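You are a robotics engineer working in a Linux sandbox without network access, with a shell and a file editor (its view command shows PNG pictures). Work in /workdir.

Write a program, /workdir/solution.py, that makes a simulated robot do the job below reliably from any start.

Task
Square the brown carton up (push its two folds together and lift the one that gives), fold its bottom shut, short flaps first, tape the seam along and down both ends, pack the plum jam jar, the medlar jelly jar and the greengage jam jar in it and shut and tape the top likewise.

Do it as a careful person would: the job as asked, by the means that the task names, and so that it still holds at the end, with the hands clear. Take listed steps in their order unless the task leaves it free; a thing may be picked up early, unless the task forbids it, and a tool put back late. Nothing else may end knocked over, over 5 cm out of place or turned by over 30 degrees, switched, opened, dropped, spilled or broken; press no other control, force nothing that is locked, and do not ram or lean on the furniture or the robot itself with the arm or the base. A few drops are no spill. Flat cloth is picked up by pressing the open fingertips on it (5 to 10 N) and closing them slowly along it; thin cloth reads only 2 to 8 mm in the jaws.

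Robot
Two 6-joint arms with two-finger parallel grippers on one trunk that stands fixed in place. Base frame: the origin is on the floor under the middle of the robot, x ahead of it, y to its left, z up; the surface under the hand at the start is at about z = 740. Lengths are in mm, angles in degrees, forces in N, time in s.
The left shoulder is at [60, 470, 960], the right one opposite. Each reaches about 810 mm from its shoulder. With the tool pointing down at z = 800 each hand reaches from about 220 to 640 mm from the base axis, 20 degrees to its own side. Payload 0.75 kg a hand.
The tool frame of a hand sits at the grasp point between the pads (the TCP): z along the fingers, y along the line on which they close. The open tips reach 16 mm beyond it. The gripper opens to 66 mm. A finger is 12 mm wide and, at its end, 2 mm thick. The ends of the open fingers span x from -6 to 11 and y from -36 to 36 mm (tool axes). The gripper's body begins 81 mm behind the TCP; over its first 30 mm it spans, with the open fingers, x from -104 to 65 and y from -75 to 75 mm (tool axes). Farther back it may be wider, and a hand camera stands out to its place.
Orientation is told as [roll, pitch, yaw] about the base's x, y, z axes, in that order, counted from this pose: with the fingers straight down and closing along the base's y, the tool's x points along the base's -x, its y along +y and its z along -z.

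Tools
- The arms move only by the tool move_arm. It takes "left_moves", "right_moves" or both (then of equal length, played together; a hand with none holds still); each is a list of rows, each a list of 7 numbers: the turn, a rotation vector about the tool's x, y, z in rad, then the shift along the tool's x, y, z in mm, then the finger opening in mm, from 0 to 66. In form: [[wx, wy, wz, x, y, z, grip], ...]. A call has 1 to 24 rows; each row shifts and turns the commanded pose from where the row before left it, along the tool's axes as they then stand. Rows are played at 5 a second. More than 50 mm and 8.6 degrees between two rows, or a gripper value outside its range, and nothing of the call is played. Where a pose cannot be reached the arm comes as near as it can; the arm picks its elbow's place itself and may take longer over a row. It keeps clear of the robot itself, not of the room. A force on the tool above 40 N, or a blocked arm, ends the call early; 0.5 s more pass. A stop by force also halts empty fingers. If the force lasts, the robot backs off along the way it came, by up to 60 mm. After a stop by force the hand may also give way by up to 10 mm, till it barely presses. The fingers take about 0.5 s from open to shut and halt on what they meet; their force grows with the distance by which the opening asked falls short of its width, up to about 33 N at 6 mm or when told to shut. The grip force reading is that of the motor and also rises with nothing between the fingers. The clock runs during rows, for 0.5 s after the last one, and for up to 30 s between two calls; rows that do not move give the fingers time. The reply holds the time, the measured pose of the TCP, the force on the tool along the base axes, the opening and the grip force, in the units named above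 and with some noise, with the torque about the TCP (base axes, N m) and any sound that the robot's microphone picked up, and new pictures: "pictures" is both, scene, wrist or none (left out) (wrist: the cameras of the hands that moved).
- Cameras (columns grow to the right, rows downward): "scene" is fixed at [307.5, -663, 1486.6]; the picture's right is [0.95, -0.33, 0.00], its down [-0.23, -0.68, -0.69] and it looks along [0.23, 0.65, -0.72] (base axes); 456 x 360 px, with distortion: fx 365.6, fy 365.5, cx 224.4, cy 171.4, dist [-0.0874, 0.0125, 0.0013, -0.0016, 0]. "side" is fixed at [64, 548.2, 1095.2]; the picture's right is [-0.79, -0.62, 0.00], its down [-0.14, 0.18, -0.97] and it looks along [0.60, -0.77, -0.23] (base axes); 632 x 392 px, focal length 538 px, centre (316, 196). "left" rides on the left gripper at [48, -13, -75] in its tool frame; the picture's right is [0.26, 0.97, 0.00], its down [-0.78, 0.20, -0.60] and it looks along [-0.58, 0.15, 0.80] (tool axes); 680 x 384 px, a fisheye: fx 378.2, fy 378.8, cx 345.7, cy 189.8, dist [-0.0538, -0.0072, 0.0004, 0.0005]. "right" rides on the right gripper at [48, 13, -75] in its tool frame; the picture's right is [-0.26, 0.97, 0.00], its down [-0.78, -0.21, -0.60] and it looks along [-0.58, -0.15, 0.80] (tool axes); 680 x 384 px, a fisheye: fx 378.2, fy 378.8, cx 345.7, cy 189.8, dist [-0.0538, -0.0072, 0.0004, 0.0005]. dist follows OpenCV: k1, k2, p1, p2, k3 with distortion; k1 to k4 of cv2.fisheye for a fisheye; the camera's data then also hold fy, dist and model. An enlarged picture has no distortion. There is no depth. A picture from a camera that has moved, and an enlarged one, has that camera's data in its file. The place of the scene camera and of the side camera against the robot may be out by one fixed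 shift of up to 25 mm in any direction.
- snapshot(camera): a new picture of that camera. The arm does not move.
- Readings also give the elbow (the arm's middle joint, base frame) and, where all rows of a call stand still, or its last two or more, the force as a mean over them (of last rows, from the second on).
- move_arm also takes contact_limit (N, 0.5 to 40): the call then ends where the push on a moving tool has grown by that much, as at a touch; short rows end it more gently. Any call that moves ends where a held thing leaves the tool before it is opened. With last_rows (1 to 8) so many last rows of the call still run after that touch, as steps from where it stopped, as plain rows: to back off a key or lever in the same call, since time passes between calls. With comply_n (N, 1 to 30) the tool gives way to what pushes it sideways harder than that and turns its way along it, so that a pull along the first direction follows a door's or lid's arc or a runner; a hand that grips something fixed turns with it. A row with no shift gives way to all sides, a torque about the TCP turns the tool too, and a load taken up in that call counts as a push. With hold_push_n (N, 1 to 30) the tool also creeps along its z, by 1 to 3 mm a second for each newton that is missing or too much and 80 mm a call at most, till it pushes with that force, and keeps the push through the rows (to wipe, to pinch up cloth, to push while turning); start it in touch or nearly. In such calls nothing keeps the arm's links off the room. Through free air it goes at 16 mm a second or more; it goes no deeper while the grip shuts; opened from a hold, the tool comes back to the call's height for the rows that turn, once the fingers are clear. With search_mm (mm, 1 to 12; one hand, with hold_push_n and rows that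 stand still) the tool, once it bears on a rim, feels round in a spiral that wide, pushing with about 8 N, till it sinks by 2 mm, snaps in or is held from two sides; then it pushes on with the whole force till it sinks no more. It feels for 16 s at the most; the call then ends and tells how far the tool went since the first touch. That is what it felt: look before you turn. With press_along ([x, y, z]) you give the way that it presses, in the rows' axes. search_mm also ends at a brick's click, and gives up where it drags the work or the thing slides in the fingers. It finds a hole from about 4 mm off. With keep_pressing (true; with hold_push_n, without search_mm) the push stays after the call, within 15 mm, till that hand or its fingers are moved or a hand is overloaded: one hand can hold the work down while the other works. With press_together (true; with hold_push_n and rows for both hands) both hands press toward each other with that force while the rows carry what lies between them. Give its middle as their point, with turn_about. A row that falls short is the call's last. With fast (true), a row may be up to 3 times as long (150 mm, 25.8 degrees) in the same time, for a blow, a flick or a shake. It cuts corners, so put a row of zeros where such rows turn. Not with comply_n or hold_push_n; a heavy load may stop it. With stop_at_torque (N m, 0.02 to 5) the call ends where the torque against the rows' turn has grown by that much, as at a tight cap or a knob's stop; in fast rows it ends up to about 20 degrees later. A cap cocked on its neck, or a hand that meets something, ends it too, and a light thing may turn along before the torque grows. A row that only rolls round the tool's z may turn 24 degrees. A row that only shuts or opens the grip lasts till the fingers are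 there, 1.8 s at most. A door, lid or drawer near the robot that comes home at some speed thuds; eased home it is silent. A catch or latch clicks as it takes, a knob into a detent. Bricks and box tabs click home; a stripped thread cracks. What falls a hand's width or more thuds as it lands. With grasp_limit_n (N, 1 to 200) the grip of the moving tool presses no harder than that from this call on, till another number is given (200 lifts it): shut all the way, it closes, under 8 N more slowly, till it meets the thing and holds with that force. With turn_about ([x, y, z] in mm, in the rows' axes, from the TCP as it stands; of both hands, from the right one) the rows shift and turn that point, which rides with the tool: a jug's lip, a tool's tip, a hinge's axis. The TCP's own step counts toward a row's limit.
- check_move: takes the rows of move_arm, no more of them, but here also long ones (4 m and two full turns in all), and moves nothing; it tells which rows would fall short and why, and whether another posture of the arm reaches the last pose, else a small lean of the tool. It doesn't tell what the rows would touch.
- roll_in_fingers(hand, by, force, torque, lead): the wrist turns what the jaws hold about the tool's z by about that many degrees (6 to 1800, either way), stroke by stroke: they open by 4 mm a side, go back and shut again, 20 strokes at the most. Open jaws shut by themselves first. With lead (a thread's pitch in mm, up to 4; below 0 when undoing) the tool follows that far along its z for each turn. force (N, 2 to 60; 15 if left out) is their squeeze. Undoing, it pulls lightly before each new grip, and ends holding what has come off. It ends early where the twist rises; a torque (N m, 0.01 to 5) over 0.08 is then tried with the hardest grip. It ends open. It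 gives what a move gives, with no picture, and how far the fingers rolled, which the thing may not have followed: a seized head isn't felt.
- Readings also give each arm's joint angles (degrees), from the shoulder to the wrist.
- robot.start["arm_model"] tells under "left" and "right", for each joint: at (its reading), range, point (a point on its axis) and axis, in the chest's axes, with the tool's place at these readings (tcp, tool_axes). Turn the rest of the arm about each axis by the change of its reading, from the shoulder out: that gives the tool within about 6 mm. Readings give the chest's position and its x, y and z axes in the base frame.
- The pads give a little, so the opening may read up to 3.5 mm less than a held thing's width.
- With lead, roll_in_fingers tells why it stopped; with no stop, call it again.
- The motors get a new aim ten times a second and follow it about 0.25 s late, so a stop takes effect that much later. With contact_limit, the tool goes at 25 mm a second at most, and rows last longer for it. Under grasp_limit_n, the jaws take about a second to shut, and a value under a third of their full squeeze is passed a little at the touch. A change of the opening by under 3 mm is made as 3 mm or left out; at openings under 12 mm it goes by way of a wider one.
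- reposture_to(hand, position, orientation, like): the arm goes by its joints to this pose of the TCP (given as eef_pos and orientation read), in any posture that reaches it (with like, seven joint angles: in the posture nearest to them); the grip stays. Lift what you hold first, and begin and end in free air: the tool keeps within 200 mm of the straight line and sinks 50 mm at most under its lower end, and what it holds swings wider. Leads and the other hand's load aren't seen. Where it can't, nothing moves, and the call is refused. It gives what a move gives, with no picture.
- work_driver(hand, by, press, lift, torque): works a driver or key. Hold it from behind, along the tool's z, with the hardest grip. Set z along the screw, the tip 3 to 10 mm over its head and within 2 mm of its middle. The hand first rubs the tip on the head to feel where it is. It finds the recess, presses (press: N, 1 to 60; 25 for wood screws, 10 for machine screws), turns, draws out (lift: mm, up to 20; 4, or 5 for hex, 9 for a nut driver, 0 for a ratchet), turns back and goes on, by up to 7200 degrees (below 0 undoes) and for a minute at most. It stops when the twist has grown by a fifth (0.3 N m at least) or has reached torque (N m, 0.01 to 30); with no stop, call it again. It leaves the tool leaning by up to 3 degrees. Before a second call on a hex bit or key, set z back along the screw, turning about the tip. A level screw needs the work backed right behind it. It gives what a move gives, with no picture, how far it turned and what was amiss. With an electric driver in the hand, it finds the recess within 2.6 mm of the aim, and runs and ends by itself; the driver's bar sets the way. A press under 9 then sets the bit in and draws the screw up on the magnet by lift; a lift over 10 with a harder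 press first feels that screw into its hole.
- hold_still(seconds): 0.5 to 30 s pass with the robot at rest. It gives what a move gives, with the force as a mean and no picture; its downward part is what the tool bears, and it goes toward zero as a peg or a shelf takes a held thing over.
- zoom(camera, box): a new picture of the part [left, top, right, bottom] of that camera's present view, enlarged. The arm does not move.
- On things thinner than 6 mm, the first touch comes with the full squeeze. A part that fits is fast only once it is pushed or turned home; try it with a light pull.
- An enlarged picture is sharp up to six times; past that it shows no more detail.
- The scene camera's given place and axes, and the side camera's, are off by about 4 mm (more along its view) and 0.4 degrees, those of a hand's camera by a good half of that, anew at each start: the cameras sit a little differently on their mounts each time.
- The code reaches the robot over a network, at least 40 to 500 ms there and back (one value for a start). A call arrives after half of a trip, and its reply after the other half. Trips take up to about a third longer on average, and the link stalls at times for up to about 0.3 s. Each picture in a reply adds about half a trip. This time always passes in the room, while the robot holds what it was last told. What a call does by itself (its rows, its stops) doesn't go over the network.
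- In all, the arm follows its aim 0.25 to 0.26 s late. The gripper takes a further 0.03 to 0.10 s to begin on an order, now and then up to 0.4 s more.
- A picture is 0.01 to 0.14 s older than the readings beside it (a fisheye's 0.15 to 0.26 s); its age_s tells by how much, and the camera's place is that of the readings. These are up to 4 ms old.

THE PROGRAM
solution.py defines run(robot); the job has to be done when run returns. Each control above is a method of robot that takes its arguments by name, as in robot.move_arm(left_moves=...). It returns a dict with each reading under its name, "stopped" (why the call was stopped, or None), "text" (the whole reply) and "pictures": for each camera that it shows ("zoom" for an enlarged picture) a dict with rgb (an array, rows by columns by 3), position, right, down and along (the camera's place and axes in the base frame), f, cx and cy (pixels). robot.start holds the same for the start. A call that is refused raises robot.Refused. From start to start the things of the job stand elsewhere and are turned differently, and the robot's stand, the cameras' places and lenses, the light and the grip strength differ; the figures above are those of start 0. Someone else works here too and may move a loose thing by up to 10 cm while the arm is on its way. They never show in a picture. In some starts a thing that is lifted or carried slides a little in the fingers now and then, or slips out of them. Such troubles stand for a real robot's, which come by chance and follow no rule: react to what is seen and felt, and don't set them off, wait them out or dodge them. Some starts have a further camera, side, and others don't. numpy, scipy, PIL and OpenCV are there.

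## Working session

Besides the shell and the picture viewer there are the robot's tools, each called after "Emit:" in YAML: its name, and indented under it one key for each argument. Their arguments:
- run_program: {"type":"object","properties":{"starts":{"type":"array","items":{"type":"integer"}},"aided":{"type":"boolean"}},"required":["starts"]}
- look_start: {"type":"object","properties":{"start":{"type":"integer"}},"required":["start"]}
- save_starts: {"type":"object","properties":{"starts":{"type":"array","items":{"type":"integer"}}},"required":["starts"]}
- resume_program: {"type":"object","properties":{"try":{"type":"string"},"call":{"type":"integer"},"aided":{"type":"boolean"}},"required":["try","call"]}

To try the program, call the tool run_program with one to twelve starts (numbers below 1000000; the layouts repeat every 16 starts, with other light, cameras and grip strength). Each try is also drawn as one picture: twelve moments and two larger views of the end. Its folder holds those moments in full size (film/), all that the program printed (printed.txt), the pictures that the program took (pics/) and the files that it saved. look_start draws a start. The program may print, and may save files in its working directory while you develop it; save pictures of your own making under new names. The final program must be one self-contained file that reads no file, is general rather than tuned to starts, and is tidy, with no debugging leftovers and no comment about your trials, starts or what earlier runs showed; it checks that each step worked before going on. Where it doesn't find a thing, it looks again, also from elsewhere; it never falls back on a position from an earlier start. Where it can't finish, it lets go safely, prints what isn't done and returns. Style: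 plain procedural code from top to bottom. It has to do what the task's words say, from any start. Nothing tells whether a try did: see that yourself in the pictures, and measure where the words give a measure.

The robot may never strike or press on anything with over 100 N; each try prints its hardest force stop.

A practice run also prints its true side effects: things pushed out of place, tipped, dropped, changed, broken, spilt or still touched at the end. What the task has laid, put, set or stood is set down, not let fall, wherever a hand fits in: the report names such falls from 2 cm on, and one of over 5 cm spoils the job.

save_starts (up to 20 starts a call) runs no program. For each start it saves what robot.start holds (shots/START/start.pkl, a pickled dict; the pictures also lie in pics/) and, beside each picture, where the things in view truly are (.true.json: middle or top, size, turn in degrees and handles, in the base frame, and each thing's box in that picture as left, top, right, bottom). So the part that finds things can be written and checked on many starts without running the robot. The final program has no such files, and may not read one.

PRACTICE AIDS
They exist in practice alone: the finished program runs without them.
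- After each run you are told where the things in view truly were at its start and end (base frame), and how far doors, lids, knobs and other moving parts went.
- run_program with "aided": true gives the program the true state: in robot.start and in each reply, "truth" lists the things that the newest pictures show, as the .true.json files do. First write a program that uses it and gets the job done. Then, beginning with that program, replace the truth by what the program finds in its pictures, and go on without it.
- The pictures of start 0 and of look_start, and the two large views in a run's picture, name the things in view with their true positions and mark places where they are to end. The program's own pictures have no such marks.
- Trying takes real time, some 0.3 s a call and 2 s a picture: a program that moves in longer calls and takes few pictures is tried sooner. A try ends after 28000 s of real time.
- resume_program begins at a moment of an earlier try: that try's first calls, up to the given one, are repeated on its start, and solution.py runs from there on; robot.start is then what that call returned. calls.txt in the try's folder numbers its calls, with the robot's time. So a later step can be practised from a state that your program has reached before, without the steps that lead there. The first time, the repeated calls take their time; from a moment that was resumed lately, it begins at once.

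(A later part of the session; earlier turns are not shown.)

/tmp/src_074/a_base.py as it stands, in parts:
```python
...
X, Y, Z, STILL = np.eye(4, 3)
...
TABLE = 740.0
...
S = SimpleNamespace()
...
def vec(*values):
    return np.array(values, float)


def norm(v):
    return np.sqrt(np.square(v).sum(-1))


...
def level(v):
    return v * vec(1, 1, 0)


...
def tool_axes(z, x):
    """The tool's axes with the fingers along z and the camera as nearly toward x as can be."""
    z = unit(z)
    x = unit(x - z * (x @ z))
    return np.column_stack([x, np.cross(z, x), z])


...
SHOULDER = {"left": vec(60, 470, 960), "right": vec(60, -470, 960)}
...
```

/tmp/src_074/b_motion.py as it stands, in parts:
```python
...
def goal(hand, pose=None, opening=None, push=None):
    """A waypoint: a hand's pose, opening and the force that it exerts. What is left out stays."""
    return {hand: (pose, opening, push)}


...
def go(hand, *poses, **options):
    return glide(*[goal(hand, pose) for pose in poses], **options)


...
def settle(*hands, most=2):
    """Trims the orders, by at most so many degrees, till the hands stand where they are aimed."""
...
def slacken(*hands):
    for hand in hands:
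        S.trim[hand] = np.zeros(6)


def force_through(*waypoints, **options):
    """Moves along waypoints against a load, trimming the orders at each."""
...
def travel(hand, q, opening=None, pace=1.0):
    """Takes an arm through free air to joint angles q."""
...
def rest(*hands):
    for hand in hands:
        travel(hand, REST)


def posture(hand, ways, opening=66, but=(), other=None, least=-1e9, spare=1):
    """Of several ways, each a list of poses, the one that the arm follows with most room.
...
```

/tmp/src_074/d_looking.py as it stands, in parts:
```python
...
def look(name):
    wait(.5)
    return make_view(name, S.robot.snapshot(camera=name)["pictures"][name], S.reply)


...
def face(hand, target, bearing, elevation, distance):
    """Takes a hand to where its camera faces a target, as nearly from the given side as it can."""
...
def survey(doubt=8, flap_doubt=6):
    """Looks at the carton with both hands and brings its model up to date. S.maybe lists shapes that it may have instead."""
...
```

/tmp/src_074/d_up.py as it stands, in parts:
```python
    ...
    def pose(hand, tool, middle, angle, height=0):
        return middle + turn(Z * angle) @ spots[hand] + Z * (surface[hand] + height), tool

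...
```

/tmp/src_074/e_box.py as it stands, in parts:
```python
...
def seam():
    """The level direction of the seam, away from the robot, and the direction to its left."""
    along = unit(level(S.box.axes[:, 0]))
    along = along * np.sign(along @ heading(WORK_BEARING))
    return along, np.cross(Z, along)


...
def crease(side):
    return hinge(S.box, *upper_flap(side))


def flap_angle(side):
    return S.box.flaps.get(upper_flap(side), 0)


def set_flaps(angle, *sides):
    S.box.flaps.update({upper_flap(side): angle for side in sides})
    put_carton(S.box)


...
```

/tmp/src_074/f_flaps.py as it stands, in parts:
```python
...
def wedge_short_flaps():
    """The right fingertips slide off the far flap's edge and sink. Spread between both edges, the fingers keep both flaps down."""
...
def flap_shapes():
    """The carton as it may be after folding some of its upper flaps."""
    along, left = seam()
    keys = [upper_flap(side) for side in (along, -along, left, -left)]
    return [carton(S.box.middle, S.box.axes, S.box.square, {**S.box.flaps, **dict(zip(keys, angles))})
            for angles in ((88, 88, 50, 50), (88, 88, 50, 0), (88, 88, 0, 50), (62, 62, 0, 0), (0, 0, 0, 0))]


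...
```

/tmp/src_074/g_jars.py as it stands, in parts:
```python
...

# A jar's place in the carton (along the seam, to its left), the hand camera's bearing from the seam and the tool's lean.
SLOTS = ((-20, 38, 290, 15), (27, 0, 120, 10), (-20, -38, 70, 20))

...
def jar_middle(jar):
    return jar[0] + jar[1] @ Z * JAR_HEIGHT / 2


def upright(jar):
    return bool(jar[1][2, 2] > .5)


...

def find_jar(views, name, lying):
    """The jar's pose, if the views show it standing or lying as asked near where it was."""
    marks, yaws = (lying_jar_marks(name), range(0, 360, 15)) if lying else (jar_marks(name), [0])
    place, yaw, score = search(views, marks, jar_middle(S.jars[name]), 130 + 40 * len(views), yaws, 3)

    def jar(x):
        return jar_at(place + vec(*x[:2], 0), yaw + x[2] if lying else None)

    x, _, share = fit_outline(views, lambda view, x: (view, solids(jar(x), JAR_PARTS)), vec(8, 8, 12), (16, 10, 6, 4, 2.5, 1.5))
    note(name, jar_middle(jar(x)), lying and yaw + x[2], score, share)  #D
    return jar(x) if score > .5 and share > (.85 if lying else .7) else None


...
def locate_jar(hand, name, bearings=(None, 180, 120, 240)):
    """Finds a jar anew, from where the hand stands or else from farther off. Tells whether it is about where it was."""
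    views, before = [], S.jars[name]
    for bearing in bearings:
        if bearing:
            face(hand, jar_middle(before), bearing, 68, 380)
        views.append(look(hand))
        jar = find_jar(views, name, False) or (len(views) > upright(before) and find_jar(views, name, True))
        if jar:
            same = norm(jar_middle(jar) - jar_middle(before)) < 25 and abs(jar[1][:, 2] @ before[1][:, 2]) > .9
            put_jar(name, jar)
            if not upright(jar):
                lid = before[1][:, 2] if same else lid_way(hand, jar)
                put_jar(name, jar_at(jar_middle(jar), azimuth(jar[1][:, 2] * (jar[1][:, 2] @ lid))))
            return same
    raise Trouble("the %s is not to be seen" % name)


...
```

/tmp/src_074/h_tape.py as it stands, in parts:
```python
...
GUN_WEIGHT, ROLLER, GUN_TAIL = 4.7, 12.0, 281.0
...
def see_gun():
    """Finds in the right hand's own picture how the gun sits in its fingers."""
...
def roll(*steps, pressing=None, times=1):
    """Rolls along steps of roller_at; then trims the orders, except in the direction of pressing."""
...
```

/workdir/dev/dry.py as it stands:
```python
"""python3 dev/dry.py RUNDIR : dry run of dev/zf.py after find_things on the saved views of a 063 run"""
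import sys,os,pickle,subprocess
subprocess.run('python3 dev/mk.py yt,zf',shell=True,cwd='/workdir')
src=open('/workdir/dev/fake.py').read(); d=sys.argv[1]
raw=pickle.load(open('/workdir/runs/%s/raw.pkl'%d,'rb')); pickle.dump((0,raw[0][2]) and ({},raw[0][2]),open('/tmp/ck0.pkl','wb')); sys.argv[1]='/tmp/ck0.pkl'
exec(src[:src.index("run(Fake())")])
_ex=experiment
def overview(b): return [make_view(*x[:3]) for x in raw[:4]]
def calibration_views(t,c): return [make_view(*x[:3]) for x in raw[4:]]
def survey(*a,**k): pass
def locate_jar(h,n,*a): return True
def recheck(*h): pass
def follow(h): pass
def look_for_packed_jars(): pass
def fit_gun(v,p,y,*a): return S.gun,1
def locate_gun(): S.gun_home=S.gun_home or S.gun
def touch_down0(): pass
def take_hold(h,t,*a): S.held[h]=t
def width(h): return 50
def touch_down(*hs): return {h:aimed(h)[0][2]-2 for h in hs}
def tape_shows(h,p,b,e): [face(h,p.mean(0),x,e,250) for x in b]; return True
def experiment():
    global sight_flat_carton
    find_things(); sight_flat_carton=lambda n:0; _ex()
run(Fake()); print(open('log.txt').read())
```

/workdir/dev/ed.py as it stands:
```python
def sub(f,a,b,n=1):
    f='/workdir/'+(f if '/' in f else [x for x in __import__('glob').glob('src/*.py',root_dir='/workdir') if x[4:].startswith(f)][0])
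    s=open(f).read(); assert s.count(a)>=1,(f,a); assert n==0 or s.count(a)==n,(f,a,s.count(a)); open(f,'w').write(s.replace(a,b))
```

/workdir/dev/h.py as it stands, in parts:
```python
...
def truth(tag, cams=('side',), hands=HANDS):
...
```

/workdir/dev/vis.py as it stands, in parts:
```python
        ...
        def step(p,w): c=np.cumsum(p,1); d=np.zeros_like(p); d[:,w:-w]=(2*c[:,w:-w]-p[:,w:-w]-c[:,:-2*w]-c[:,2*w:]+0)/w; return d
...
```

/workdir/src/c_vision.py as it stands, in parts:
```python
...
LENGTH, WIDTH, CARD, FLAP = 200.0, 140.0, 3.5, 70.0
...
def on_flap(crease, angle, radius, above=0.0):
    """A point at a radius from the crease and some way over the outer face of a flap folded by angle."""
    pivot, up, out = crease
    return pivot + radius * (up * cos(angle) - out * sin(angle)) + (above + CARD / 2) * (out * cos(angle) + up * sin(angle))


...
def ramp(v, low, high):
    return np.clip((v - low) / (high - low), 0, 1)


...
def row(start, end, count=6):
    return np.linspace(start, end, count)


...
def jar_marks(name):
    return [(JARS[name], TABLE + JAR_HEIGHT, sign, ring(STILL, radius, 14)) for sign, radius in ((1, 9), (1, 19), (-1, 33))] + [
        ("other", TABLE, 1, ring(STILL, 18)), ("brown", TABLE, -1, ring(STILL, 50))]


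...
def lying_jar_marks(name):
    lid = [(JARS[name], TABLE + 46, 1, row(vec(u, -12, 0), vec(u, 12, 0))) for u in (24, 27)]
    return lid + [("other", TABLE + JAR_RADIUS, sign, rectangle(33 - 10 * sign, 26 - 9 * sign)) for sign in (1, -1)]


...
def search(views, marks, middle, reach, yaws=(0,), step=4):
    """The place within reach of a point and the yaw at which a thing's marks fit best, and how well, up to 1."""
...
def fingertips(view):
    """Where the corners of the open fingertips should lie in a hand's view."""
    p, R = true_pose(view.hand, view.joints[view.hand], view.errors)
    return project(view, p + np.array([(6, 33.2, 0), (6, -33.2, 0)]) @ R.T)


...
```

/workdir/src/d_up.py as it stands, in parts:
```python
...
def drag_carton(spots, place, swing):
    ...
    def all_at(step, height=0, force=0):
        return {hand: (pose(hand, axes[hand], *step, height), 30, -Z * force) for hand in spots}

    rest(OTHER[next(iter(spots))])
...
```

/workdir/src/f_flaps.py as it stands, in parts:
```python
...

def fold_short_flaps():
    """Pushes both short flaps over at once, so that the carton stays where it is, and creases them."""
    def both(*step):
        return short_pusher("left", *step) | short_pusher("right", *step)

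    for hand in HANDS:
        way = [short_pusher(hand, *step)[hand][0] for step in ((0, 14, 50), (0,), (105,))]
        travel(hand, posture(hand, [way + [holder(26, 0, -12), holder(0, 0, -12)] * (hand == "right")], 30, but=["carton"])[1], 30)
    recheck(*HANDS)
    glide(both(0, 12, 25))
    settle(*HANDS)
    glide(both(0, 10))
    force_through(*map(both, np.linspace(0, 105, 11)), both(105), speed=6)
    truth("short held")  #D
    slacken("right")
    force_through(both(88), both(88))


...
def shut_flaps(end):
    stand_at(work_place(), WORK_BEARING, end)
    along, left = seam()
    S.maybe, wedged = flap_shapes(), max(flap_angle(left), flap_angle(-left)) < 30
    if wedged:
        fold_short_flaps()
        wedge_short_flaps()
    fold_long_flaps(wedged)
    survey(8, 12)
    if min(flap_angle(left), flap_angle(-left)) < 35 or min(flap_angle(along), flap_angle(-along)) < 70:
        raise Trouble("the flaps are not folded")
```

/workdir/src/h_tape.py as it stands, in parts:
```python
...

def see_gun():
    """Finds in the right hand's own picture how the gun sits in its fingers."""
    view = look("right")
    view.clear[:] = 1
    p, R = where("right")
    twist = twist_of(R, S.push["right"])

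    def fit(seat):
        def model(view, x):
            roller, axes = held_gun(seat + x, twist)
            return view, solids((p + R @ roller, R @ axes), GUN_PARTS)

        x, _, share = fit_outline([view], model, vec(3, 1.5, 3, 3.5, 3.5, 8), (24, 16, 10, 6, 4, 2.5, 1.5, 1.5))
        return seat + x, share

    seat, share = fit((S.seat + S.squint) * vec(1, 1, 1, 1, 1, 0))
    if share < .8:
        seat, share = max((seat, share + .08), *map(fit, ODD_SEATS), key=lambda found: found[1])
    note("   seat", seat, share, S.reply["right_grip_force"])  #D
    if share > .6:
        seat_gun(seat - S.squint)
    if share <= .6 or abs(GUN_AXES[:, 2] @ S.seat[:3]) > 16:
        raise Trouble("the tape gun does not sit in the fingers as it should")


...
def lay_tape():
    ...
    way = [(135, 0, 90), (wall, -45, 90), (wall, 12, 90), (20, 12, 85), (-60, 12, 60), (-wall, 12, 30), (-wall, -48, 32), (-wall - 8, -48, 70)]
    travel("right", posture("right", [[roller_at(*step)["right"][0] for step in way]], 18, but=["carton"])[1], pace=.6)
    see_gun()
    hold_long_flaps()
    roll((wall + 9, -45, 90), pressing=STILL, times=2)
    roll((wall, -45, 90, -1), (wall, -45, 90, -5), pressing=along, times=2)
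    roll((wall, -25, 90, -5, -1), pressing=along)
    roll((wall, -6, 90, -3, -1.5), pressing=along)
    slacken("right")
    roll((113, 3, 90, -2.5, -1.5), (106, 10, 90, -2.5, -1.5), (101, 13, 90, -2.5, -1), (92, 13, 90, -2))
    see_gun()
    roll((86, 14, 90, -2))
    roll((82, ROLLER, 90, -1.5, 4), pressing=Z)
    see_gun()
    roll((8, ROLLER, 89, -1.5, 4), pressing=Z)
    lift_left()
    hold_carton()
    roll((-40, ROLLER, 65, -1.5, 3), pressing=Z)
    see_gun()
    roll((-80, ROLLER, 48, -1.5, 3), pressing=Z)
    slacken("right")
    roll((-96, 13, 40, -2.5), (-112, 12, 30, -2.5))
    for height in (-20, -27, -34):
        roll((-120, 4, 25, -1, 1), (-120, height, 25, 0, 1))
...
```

```bash
cd /workdir; cat > /tmp/e.py <<'E'
exec(open('/workdir/dev/ed.py').read())
sub('h_','''    roll((86, 14, 90, -2))
    roll((82, ROLLER, 90, -1.5, 4), pressing=Z)
    see_gun()
    roll((8, ROLLER, 89, -1.5, 4), pressing=Z)
''','''    roll((89, 14, 90, -2), pressing=STILL)
    roll((88, ROLLER, 90, -1.5, 7), pressing=Z)
    see_gun()
    roll((66, ROLLER, 90, -1.5, 6), (8, ROLLER, 89, -1.5, 4.5), pressing=Z)
''')
sub('h_','''    slacken("right")
    roll((-96, 13, 40, -2.5), (-112, 12, 30, -2.5))
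''','''    see_gun()
    roll((-92, ROLLER, 43, -2, 3), pressing=Z)
    slacken("right")
    roll((-102, 12, 38, -2.5), (-112, 12, 30, -2.5))
''')
sub('d_u','''        return {hand: (pose(hand, axes[hand], *step, height), 30, -Z * force) for hand in spots}
''','''        ease = ramp(min(norm(level(step[0] + spots[hand] - SHOULDER[hand])) for hand in spots), 200, 380)  # A folded arm is stiff.
        return {hand: (pose(hand, axes[hand], *step, height), 30, -Z * force * ease) for hand in spots}
''')
sub('f_','''def fold_short_flaps():''','''def spread_long_flap(side, angle):
    """Bends a long flap outward with the shut right fingertips."""
    inside, end = level(S.box.middle) + Z * (crease(side)[0][2] + 32), on_flap(crease(side), angle, 50, -CARD - 6)
    choices = [tool_axes(-Z, camera) for camera in (side, -side, seam()[0], -seam()[0])]
    number, q = posture("right", [[(p, axes) for p in (inside + Z * 70, inside, end)] for axes in choices], 0, but=["carton"])
    travel("right", q, 0)
    go("right", (inside + Z * 45, choices[number]))
    settle("right")
    go("right", (inside, choices[number]), speed=10)
    force_through(*[goal("right", (p, choices[number])) for p in row(inside, end, 5)[1:]], goal("right"), speed=6)
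    truth("spread")  #D
    slacken("right")
    go("right", (end - side * 20, choices[number]), (end - side * 20 + Z * 60, choices[number]), speed=10)
    set_flaps(0, side)


def make_way_for_short_flaps():
    """A long flap that leans inward would stop the short ones."""
    left = seam()[1]
    for angle in (-14, -24, -34):
        sides = [side for side in (left, -left) if flap_angle(side) > 2.5 - min(S.tries, 2) * 2]
        if not sides:
            return
        rest("left")
        for side in sides:
            spread_long_flap(side, angle)
        survey(8, 12)


def fold_short_flaps():''')
sub('f_','''    S.maybe, wedged = flap_shapes(), max(flap_angle(left), flap_angle(-left)) < 30
    if wedged:
        fold_short_flaps()
        wedge_short_flaps()
''','''    wedged = max(flap_angle(left), flap_angle(-left)) < 30 or min(flap_angle(along), flap_angle(-along)) < 70
    if wedged:
        make_way_for_short_flaps()
    S.maybe = flap_shapes()
    if wedged:
        fold_short_flaps()
        wedge_short_flaps()
''')
sub('g_','''def find_jar(views, name, lying):
    """The jar's pose, if the views show it standing or lying as asked near where it was."""
    marks, yaws = (lying_jar_marks(name), range(0, 360, 15)) if lying else (jar_marks(name), [0])
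    place, yaw, score = search(views, marks, jar_middle(S.jars[name]), 130 + 40 * len(views), yaws, 3)
''','''def find_jar(views, name, target, lying):
    """The jar's pose, if the views show it standing or lying as asked near a place."""
    marks, yaws = (lying_jar_marks(name), range(0, 360, 15)) if lying else (jar_marks(name), [0])
    place, yaw, score = search(views, marks, target, min(130 + 40 * len(views), 300), yaws, 3)
''')
sub('g_','''    """Finds a jar anew, from where the hand stands or else from farther off. Tells whether it is about where it was."""
    views, before = [], S.jars[name]
    for bearing in bearings:
        if bearing:
            face(hand, jar_middle(before), bearing, 68, 380)
        views.append(look(hand))
        jar = find_jar(views, name, False) or (len(views) > upright(before) and find_jar(views, name, True))
''','''    """Finds a jar anew, from where the hand stands, from farther off or all over the table. Tells whether it is about where it was."""
    views, before = [], S.jars[name]
    for target, bearing in [(jar_middle(before), bearing) for bearing in bearings] + [(vec(x, y, TABLE), b) for x, y, b in SWEEP]:
        if bearing:
            with suppress(Unreachable):
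                face(hand, target, bearing, 68, 380)
        views.append(look(hand))
        jar = find_jar(views, name, target, False) or (len(views) > upright(before) and find_jar(views, name, target, True))
''')
sub('g_','''
# A jar's place in the carton''','''SWEEP = ((480, 330, 180), (560, 100, 130), (300, 220, 60), (600, 520, 200), (320, 480, 0), (480, -120, 120))
# A jar's place in the carton'''.replace('0))\n# A','0))\n\n# A'))
E
python3 /tmp/e.py; sed -n 1,12p src/g_jars.py; grep -n "^survey" runs/074_start{2,3,5,8,10,12,14}/log.txt | grep -E "f[tb]:[45][0-9] " | sed -E 's/.*sq [0-9.]+//' | tr '\n' ';' | cut -c1-900; cat dev/zf.py
```

```text
# ---------------------------------------------------------------- the jars

PARKING = [vec(x, y, TABLE) for x, y in ((590, 400), (500, 400), (545, 315), (500, 490), (590, 490), (630, 310), (410, 480))]
HANDOVER = [vec(x, y, TABLE) for x, y in ((440, 60), (360, 100), (520, 60), (330, 20), (450, 150), (520, 170))]
SWEEP = ((480, 330, 180), (560, 100, 130), (300, 220, 60), (600, 520, 200), (320, 480, 0), (480, -120, 120))

# A jar's place in the carton (along the seam, to its left), the hand camera's bearing from the seam and the tool's lean.
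SLOTS = ((-20, 38, 290, 15), (27, 0, 120, 10), (-20, -38, 70, 20))

# How the tool may lean from the axis of a jar that stands, and of one that has tipped over.
 fb:48 bb:52 lb:88 rb:88; fb:48 bb:52 lb:88 rb:89; fb:90 bb:90 lb:90 rb:90 ft:48 bt:53 lt:88 rt:86; fb:49 bb:52 lb:88 rb:90; fb:48 bb:53 lb:86 rb:90; fb:48 bb:52 lb:87 rb:88; fb:47 bb:53 lb:84 rb:88; fb:47 bb:53 lb:84 rb:89; fb:48 bb:52 lb:88 rb:90; fb:90 bb:90 lb:90 rb:90 ft:48 bt:53 lt:88 rt:87; fb:48 bb:51 lb:85 rb:87; fb:46 bb:49 lb:84 rb:85; fb:90 bb:90 lb:90 rb:90 ft:47 bt:52 lt:88 rt:85; fb:50 bb:50 lb:86 rb:88; fb:46 bb:50 lb:85 rb:87; fb:90 bb:90 lb:90 rb:90 ft:48 bt:52 lt:88 rt:86; fb:49 bb:53 lb:88 rb:86; fb:90 bb:90 lb:90 rb:90 ft:49 bt:53 lt:90 rt:88; fb:48 bb:51 lb:86 rb:88; fb:47 bb:51 lb:85 rb:88; fb:46 bb:50 lb:86 rb:87; fb:90 bb:90 lb:90 rb:90 ft:48 bt:53 lt:90 rt:87; fb:49 bb:52 lb:86 rb:87; fb:47 bb:51 lb:85 rb:88; fb:90 bb:90 lb:90 rb:90 ft:48 bt:51 lt:88 rt:86;
def experiment():
    for w,s in STEPS[1:]:
        if w=='stand it bottom up': upend(); S.box.middle+=vec(20,30,0)
        if w=='tape its bottom': S.box.middle+=vec(-10,-25,0)
        s()
```

```bash
cd /workdir && wc -l src/*.py && cat dev/dr.sh
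```

```text
   207 src/a_base.py
   318 src/b_motion.py
   427 src/c_vision.py
   116 src/d_looking.py
    89 src/d_start.py
   207 src/d_up.py
   133 src/e_box.py
   147 src/f_flaps.py
   231 src/g_jars.py
   375 src/h_tape.py
    72 src/i_job.py
  2322 total
for s in ${@:-0 6 13 14}; do echo == $s; python3 dev/dry.py 063_start$s 2>&1 | grep -E "HIT|posture|Trouble|Error|REACH|line " | sed -E 's/. carton:-[0-9]+ //g' | grep -E "^HIT (. |arms)|^[^H]" | cut -c1-130 | sort | uniq -c | sort -rn | head -24; done
```

```bash
cd /workdir && cat src/i_job.py && cat dev/mk.py
```

```text
# ---------------------------------------------------------------- the job

def raise_hand(hand):
    p, R = aimed(hand)
    for way in (Z * 60 - R[:, 2] * 30, Z * 60, -R[:, 2] * 40):
        try:
            return glide(goal(hand, push=STILL), goal(hand, (p + way, R)), speed=10)
        except Trouble:
            pass


def back_off():
    """Takes the hands off the work, puts back what they hold and brings the arms to rest."""
    slacken(*HANDS)
    glide({hand: (None, None, STILL) for hand in HANDS})
    for hand in HANDS:
        thing = S.held[hand]
        if thing == "jar" and not S.weight[hand]:
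            put_jar(S.taken[0], jar_at(where(hand)[0]))
        if thing == "tape gun" and not S.weight[hand]:
            put_gun(gun_at(*where(hand)[0][:2], azimuth(S.gun[1][:, 0])))
        if thing == "carton" or not S.weight[hand]:
            let_go(hand, max(S.opening[hand], min(width(hand) + 20, 66)))
        raise_hand(hand)
    for hand in HANDS:
        if S.held[hand] == "jar":
            set_jar_down(hand, S.jars[S.taken[0]], S.taken[1])
        if S.held[hand] == "tape gun":
            rest("left")
            return_gun()
        rest(hand)


def attempt(step):
    """Does a step. Where it goes wrong, backs off, looks at the carton anew and tries again. Tells whether it is done."""
    for S.tries in range(8):
        try:
            if S.tries:
                back_off()
            if S.tries and step is not find_things:
                survey(12, 12)
            step()
            return True
        except (Trouble, S.robot.Refused) as trouble:
            print("Trouble: %s." % trouble)
            note("TROUBLE", step.__name__, str(trouble), "t", str(S.reply["time_s"]))  #D
    return False


STEPS = (("find the things", find_things), ("move the jars aside", park_jars), ("lay the carton ready", place_flat_carton),
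         ("square it up", square_up), ("stand it bottom up", lambda: stand_at(work_place(), WORK_BEARING, -1)),
         ("fold its bottom shut", lambda: shut_flaps(-1)), ("tape its bottom", tape_seam), ("lay the tape gun aside", stow_gun),
         ("pack the jars", pack_jars), ("fold its top shut", lambda: shut_flaps(1)), ("tape its top", tape_seam),
         ("put the tape gun back", stow_gun))


def run(robot):
    begin(robot)
    done = 0
    done = resumed()  #D
    while done < len(STEPS) and attempt(STEPS[done][1]):
        done += 1
        checkpoint(done)  #D
    print("Not done: %s." % ", ".join(words for words, _ in STEPS[done:]) if STEPS[done:] else "The carton is packed and taped.")
    try:
        if STEPS[done:]:
            back_off()
        rest(*HANDS)
    except (Trouble, robot.Refused) as trouble:
        print("The arms stay where they are: %s." % trouble)
"""python3 dev/mk.py EXP1,EXP2 [runs/X/ck_name.pkl[:function] ...] : builds the dev solution.py, prints the resume calls"""
import sys,glob,pickle,base64,os,re
src=''.join(open(f).read() for f in sorted(glob.glob('/workdir/src/[a-y]_*.py')))
state={}
for a in sys.argv[2:]:
    f,_,fn=a.partition(':'); s=pickle.load(open(f,'rb')); t=s[0]['reply']['time_s']; pickle.dump(s,open('/tmp/ck.pkl','wb')); s[0].pop('reply'); state[round(t,1)]=base64.b64encode(pickle.dumps(s)).decode(),fn
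    d=os.path.dirname(f); c=[l.split()[0] for l in open(d+'/calls.txt') if abs(float(l.split()[1])-t)<.06]; print('resume',os.path.basename(d),c)
open('/workdir/solution.py','w').write(src+open('/workdir/dev/h.py').read()+'STATE=%r\n'%state+''.join(open('/workdir/dev/%s.py'%f).read() for f in sys.argv[1].split(',')))
```

```bash
cd /workdir && time bash dev/dr.sh 0 6 14; cat src/f_flaps.py
```

```text
== 0
      1 posture right 25 0 (-7 25 96 4 59 170)
      1 posture left 23 2 (21 44 118 -63 -74 -1.3)
      1 posture left 23 0 (48 39 55 -145 -57 -50)
== 6
      2 posture right 21 0 (-7.9 17 89 2.4 72 170)
      1 posture right 11.3 0 (24 11.5 91 41 44 -60)
      1 posture left 23 0 (50 36 61 -151 -54 -48)
      1 HIT r fixed:-2 travel(hand, joints_for(hand, both(steps[0], 30)[hand][0], f
      1 HIT r fixed:-2 glide(both((end, *last)), both((end + Z * 5, *last), 30), sp
== 14
      1 posture right 25 0 (23 14 88 37 48 -57)
      1 posture left 23 2 (21 44 118 -63 -72 -0.84)
      1 posture left 23 0 (48 38 56 -145 -55 -50)


# ---------------------------------------------------------------- folding the flaps

def short_pusher(hand, angle, above=2, height=0):
    """The waypoint at which a fingertip bears on a short flap: the right's on the far one, the left's on the near one.

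    The fingers are apart at first, so that the pad grips the card and the walls cannot skew away.
    """
    along, left = seam()
    line = crease(-SIDE[hand] * along)
    out, opening = line[2], np.interp(angle, (63, 84), (30, 0))
    axes = leaning(out, 40, np.cross(out, Z)) if hand == "left" else leaning(turn(Z * -15) @ out, 28, np.cross(Z, out))
    aside, inward = 4 - 40 * out @ left, -axes[:, 1] * np.sign(axes[:, 1] @ out)
    return goal(hand, (on_flap(line, angle, 54 - angle / 14, above) + left * aside + inward * opening / 2 + Z * height, axes), opening)


def holder(tilt, s, height):
    """The right hand's pose in the gap between the short flaps, leaning toward the far one by tilt."""
    along, left = seam()
    axes = turn(left * tilt) @ leaning(-left, 15 - .7 * tilt, left)
    return S.box.middle + along * s - left * 22 + Z * (44.5 + height), axes


def spread_long_flap(side, angle):
    """Bends a long flap outward with the shut right fingertips."""
    inside, end = level(S.box.middle) + Z * (crease(side)[0][2] + 32), on_flap(crease(side), angle, 50, -CARD - 6)
    choices = [tool_axes(-Z, camera) for camera in (side, -side, seam()[0], -seam()[0])]
    number, q = posture("right", [[(p, axes) for p in (inside + Z * 70, inside, end)] for axes in choices], 0, but=["carton"])
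    travel("right", q, 0)
    go("right", (inside + Z * 45, choices[number]))
    settle("right")
    go("right", (inside, choices[number]), speed=10)
    force_through(*[goal("right", (p, choices[number])) for p in row(inside, end, 5)[1:]], goal("right"), speed=6)
    truth("spread")  #D
    slacken("right")
    go("right", (end - side * 20, choices[number]), (end - side * 20 + Z * 60, choices[number]), speed=10)
    set_flaps(0, side)


def make_way_for_short_flaps():
    """A long flap that leans inward would stop the short ones."""
    left = seam()[1]
    for angle in (-14, -24, -34):
        sides = [side for side in (left, -left) if flap_angle(side) > 2.5 - min(S.tries, 2) * 2]
        if not sides:
            return
        rest("left")
        for side in sides:
            spread_long_flap(side, angle)
        survey(8, 12)


def fold_short_flaps():
    """Pushes both short flaps over at once, so that the carton stays where it is, and creases them."""
    def both(*step):
        return short_pusher("left", *step) | short_pusher("right", *step)

    for hand in HANDS:
        way = [short_pusher(hand, *step)[hand][0] for step in ((0, 14, 50), (0,), (105,))]
        travel(hand, posture(hand, [way + [holder(26, 0, -12), holder(0, 0, -12)] * (hand == "right")], 30, but=["carton"])[1], 30)
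    recheck(*HANDS)
    glide(both(0, 12, 25))
    settle(*HANDS)
    glide(both(0, 10))
    force_through(*map(both, np.linspace(0, 105, 11)), both(105), speed=6)
    truth("short held")  #D
    slacken("right")
    force_through(both(88), both(88))


def wedge_short_flaps():
    """The right fingertips slide off the far flap's edge and sink. Spread between both edges, the fingers keep both flaps down."""
    along, left = seam()
    for tilt, s, height, opening in ((26, 32, 4, 0), (26, 17, -7, 0), (26, 3, -12, 0), (26, -5, -12, 28),
                                     (20, -5, -12, 37), (13, -5, -12, 45), (6, 0, -12, 49), (0, 0, -12, 53)):
        force_through(goal("right", holder(tilt, s, height), opening, along * tilt / 12 * (opening > 0)) | goal("left"), speed=4, spin=3)
    if S.reply["right_ft_force"][2] > 17:
        raise Trouble("a short flap jams")
    grip("right", min(width("right") + 3, 53))
    slacken("left")
    glide(short_pusher("left", 88, 12), speed=10)
    shift("left", Z * 45 - along * 45, speed=10)
    truth("wedged")  #D
    set_flaps(90, along, -along)


def fold_long_flaps(wedged):
    """The left hand folds the left flap and backs that wall with its other finger, while the right one folds the right flap."""
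    along, left = seam()

    def fork(angle, above, axes):
        return on_flap(crease(left), angle, 46, above) + unit(left - Z) * 33, axes

    def pusher(angle, above):
        return on_flap(crease(-left), angle, 54, above), leaning(-left, 42, left)

    choices = [leaning(left, 45, camera) for camera in (along, -along)]
    ways = [[moved(fork(0, 30, axes), Z * 20), fork(0, 0, axes), fork(90, 0, axes)] for axes in choices]
    number, q = posture("left", ways, but=["carton"])
    travel("left", q, 66)
    follow("left")
    truth("  is", (), ())  #D
    go("left", fork(0, 15, choices[number]))
    settle("left")
    force_through(*[goal("left", fork(min(angle, 90), 1, choices[number])) for angle in range(0, 111, 10)], speed=6)
    truth("left long")  #D
    set_flaps(90, left)
    if wedged:
        slacken("right")
        grip("right", 36)
        shift("right", Z * 97)
    travel("right", posture("right", [[moved(pusher(0, 35), Z * 20), pusher(0, 0), pusher(90, 0)]], 0, but=["carton"])[1], 0)
    follow("right")
    truth("  is", (), ())  #D
    go("right", pusher(0, 15))
    settle("right")
    force_through(*[goal("right", pusher(min(angle, 90), 1.5)) | goal("left") for angle in range(0, 111, 10)], speed=6)
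    truth("right long")  #D
    slacken(*HANDS)
    glide({hand: (moved(aimed(hand), Z * 60 + left * SIDE[hand] * 45), None, None) for hand in HANDS})
    set_flaps(50, left, -left)
    set_flaps(88, along, -along)


def flap_shapes():
    """The carton as it may be after folding some of its upper flaps."""
    along, left = seam()
    keys = [upper_flap(side) for side in (along, -along, left, -left)]
    return [carton(S.box.middle, S.box.axes, S.box.square, {**S.box.flaps, **dict(zip(keys, angles))})
            for angles in ((88, 88, 50, 50), (88, 88, 50, 0), (88, 88, 0, 50), (62, 62, 0, 0), (0, 0, 0, 0))]


def shut_flaps(end):
    stand_at(work_place(), WORK_BEARING, end)
    along, left = seam()
    wedged = max(flap_angle(left), flap_angle(-left)) < 30 or min(flap_angle(along), flap_angle(-along)) < 70
    if wedged:
        make_way_for_short_flaps()
    S.maybe = flap_shapes()
    if wedged:
        fold_short_flaps()
        wedge_short_flaps()
    fold_long_flaps(wedged)
    survey(8, 12)
    if min(flap_angle(left), flap_angle(-left)) < 35 or min(flap_angle(along), flap_angle(-along)) < 70:
        raise Trouble("the flaps are not folded")
real	1m9.752s
user	1m9.257s
sys	0m0.600s
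```

```bash
cd /workdir && cat dev/zf.py && cat dev/dry.py && cat dev/h.py dev/yt.py | head -120
```

```text
def experiment():
    for w,s in STEPS[1:]:
        if w=='stand it bottom up': upend(); S.box.middle+=vec(20,30,0)
        if w=='tape its bottom': S.box.middle+=vec(-10,-25,0)
        s()
"""python3 dev/dry.py RUNDIR : dry run of dev/zf.py after find_things on the saved views of a 063 run"""
import sys,os,pickle,subprocess
subprocess.run('python3 dev/mk.py yt,zf',shell=True,cwd='/workdir')
src=open('/workdir/dev/fake.py').read(); d=sys.argv[1]
raw=pickle.load(open('/workdir/runs/%s/raw.pkl'%d,'rb')); pickle.dump((0,raw[0][2]) and ({},raw[0][2]),open('/tmp/ck0.pkl','wb')); sys.argv[1]='/tmp/ck0.pkl'
exec(src[:src.index("run(Fake())")])
_ex=experiment
def overview(b): return [make_view(*x[:3]) for x in raw[:4]]
def calibration_views(t,c): return [make_view(*x[:3]) for x in raw[4:]]
def survey(*a,**k): pass
def locate_jar(h,n,*a): return True
def recheck(*h): pass
def follow(h): pass
def look_for_packed_jars(): pass
def fit_gun(v,p,y,*a): return S.gun,1
def locate_gun(): S.gun_home=S.gun_home or S.gun
def touch_down0(): pass
def take_hold(h,t,*a): S.held[h]=t
def width(h): return 50
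def touch_down(*hs): return {h:aimed(h)[0][2]-2 for h in hs}
def tape_shows(h,p,b,e): [face(h,p.mean(0),x,e,250) for x in b]; return True
def experiment():
    global sight_flat_carton
    find_things(); sight_flat_carton=lambda n:0; _ex()
run(Fake()); print(open('log.txt').read())

# ---------------------------------------------------------------- dev harness
import sys, pickle, builtins, base64, traceback, time
from PIL import Image
_log = open('log.txt', 'w')
def _f(a):
    if isinstance(a, dict): return ' '.join('%s:%s' % (k if not isinstance(k, tuple) else k[0][0] + 'tb'[k[1] < 0], _f(v)) for k, v in a.items())
    if isinstance(a, (list, tuple, np.ndarray)): return '(' + ' '.join(_f(x) for x in a) + ')'
    if isinstance(a, (float, np.floating)): return ('%.2f' % a).rstrip('0').rstrip('.') if abs(a) < 1 else ('%.1f' % a).replace('.0', '') if abs(a) < 20 else '%.0f' % a
    return str(a)
def note(*a): builtins.print(*[_f(x) for x in a], file=_log, flush=True)
D = SimpleNamespace(last={}, raw=[], n=0, T={}, flaps={}, square=2., fake=False, side=1, dense=False)
def shot(cam, name):
    r = S.robot.snapshot(camera=cam); D.n += 1
    for t in r.get('truth') or []: D.T[t['name']] = t
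    if not D.fake: Image.fromarray(r['pictures'][cam]['rgb']).save('%02d_%s.png' % (D.n, name))
    return r
def true_box(T):
    for n, t in T.items():
        w = n.split()
        if n.endswith('wall'): D.square = 180 - t['now'] if 'back' in n else t['now']
        if n.endswith('flap'): D.flaps[w[2], 1 if w[3] == 'top' else -1] = t['now']
    box = carton(np.zeros(3), np.eye(3), D.square, D.flaps); a = []; b = []
    for n, t in T.items():
        w = n.split()
        if n == 'brown carton' or n.endswith('wall'): a.append(wall_frame(box, w[2] if len(w) > 2 else 'front')[0]); b.append(t['centre'])
        if n.endswith('flap'):
            k = w[2], 1 if w[3] == 'top' else -1; H = hinge(box, *k); a += [H[0], on_flap(H, D.flaps[k], 35.3, -CARD / 2)]; b += [t['pivot'], t['centre']]
    if len(a) < 4: return None
    a = np.array(a); b = np.array(b); R = Rotation.align_vectors(b - b.mean(0), a - a.mean(0))[0].as_matrix()
    return carton(b.mean(0) - R @ a.mean(0), R, D.square, D.flaps)
def show(box): return 'C', np.round(box.middle), 'yaw', azimuth(box.axes[:, 0]), 'up', np.round(box.axes[:, 1] * 57.3), 'sq', box.square, {k: round(v) for k, v in box.flaps.items() if abs(v) > 2.5}
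def truth(tag, cams=('side',), hands=HANDS):
    if D.fake: return getattr(S, 'box', None)
    D.T = {} if cams else dict(D.last)
    for c in cams:
        try: shot(c, tag)
        except S.robot.Refused: shot('scene', tag)
    box = true_box(D.T)
    note(tag, *(show(box) if box else ()), *[x for h in hands for x in (h[0].upper(), np.round(lag(h)), np.round(S.reply[h + '_ft_force']), round(width(h)))])
    return box
def zoom_at(cam, P, rad, name):
    if D.fake: return
    r = S.robot.snapshot(camera=cam); v = make_view(cam, r['pictures'][cam], S.reply); u = project(v, P); k = v.focal[0] * rad / norm(P - v.position); H, W = v.rgb.shape[:2]
    r = S.robot.zoom(camera=cam, box=[int(b) for b in (max(0, u[0] - k * W / H), max(0, u[1] - k), min(W, u[0] + k * W / H), min(H, u[1] + k))]); D.n += 1
    Image.fromarray(r['pictures']['zoom']['rgb']).save('%02d_%s.png' % (D.n, name))
def checkpoint(name):
    S.ck=name; wait(.5); name=str(name); note('CK', name, 't', str(S.reply['time_s']))
    pickle.dump(({k: v for k, v in vars(S).items() if k != 'robot'}, D.flaps, D.square), open('ck_%s.pkl' % name, 'wb'))
def keep(name, obj):
    if not D.fake: pickle.dump(obj, open(name + '.pkl', 'wb'))
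_play0=play; SERVO=[]
def play(track, **o):
    r=_play0(track, **o); who=sys._getframe(1).f_code.co_name
    if r: SERVO.extend((who,h,S.aim[h],S.lead[h],S.trim[h].copy(),S.joints[h],S.reply[h+'_ft_force'],S.push[h],S.reply[h+'_wrist_torque'],S.command[h]) for h in track[0])
    return r
def look(name):
    wait(.5); r=S.robot.snapshot(camera=name); v=make_view(name,r['pictures'][name],S.reply); D.n+=1
    D.last={**(D.last if D.n-getattr(D,'lastn',0)==1 else {}),**{t['name']:t for t in r.get('truth') or []}}; D.lastn=D.n
    keep('v%03d'%D.n,(name,r['pictures'][name],{k:x for k,x in S.reply.items() if k not in('pictures','truth')},r.get('truth'),S.errors,getattr(S,'box',None),sys._getframe(1).f_code.co_name))
    return v
def my_state(): return STATE[min(STATE,key=lambda t:abs(t-S.robot.start['time_s']))]
def resumed():
    if not STATE: return 0
    s, D.flaps, D.square = pickle.loads(base64.b64decode(my_state()[0])); vars(S).update(s); take(S.robot.start); return S.ck
_run=run
def run(robot):
    try:
        S.robot=robot
        if STATE and my_state()[1]: globals()['experiment']=globals()[my_state()[1]]
        if 'experiment' in globals(): begin(robot); S.tries=0; resumed(); experiment()
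        else: _run(robot)
    except Exception: note(*[l.strip() for l in traceback.format_exc().split('\n') if l.strip(' ~^')][-9:]) if not D.fake else traceback.print_exc()
    keep('servo',SERVO)
OFF=vec(5,-1.5,0)
def roller_truth():
    if D.fake or not D.dense or (aimed('right')[0]-S.box.middle)@seam()[0]<-30: return
    D.T={t['name']:t for t in S.robot.snapshot(camera='scene')['truth']}
    if 'red tape gun' not in D.T: D.T.update({t['name']:t for t in S.robot.snapshot(camera='right')['truth']})
    t=D.T.get('red tape gun'); b=true_box(D.T)
    if not t or not b: return
    c,h=np.array(t['centre']),np.array(t['handles'][0]); p,R=where('right'); O0,G0=held_gun(S.seat,twist_of(R,S.push['right'])); O0=p+R@O0; G0=R@G0
    def f(x):
        G=turn(x)@G0; return np.r_[(G@vec(93.4,17,0)-(c-h)),np.degrees(np.arccos(G[2,2]))-t['tilt'],x*.02]
    G=turn(least_squares(f,np.zeros(3)).x)@G0; r=c-G@vec(-138.5,50.5,-1)
    a=unit(level(b.axes[:,0])); a=a*np.sign(a@heading(-20)); B=np.array([a,Z,np.cross(a,Z)]); u,v,w=(B@G).T
    note('   TRUE roller',np.round(B@(r-b.middle-Z*49.75)),'e',np.degrees(np.arctan2(-u[1],u[0])),'axis',np.degrees(w[:2]),'model err',np.round(B@(O0-S.box.middle-r+b.middle)),'box',np.round(B@(b.middle-S.box.middle)),wrap(azimuth(a)-azimuth(seam()[0])))
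def fake_hooks():
    global see_gun
    see_gun=lambda:1
    if STATE:
        global locate_gun, fit_gun
        def locate_gun(): S.gun_home=S.gun_home or S.gun
        def fit_gun(v,p,y,*a): return S.gun,1
        global take_hold
        def take_hold(h,t,*a): S.held[h]=t
        global width
        def width(h): return 50
```

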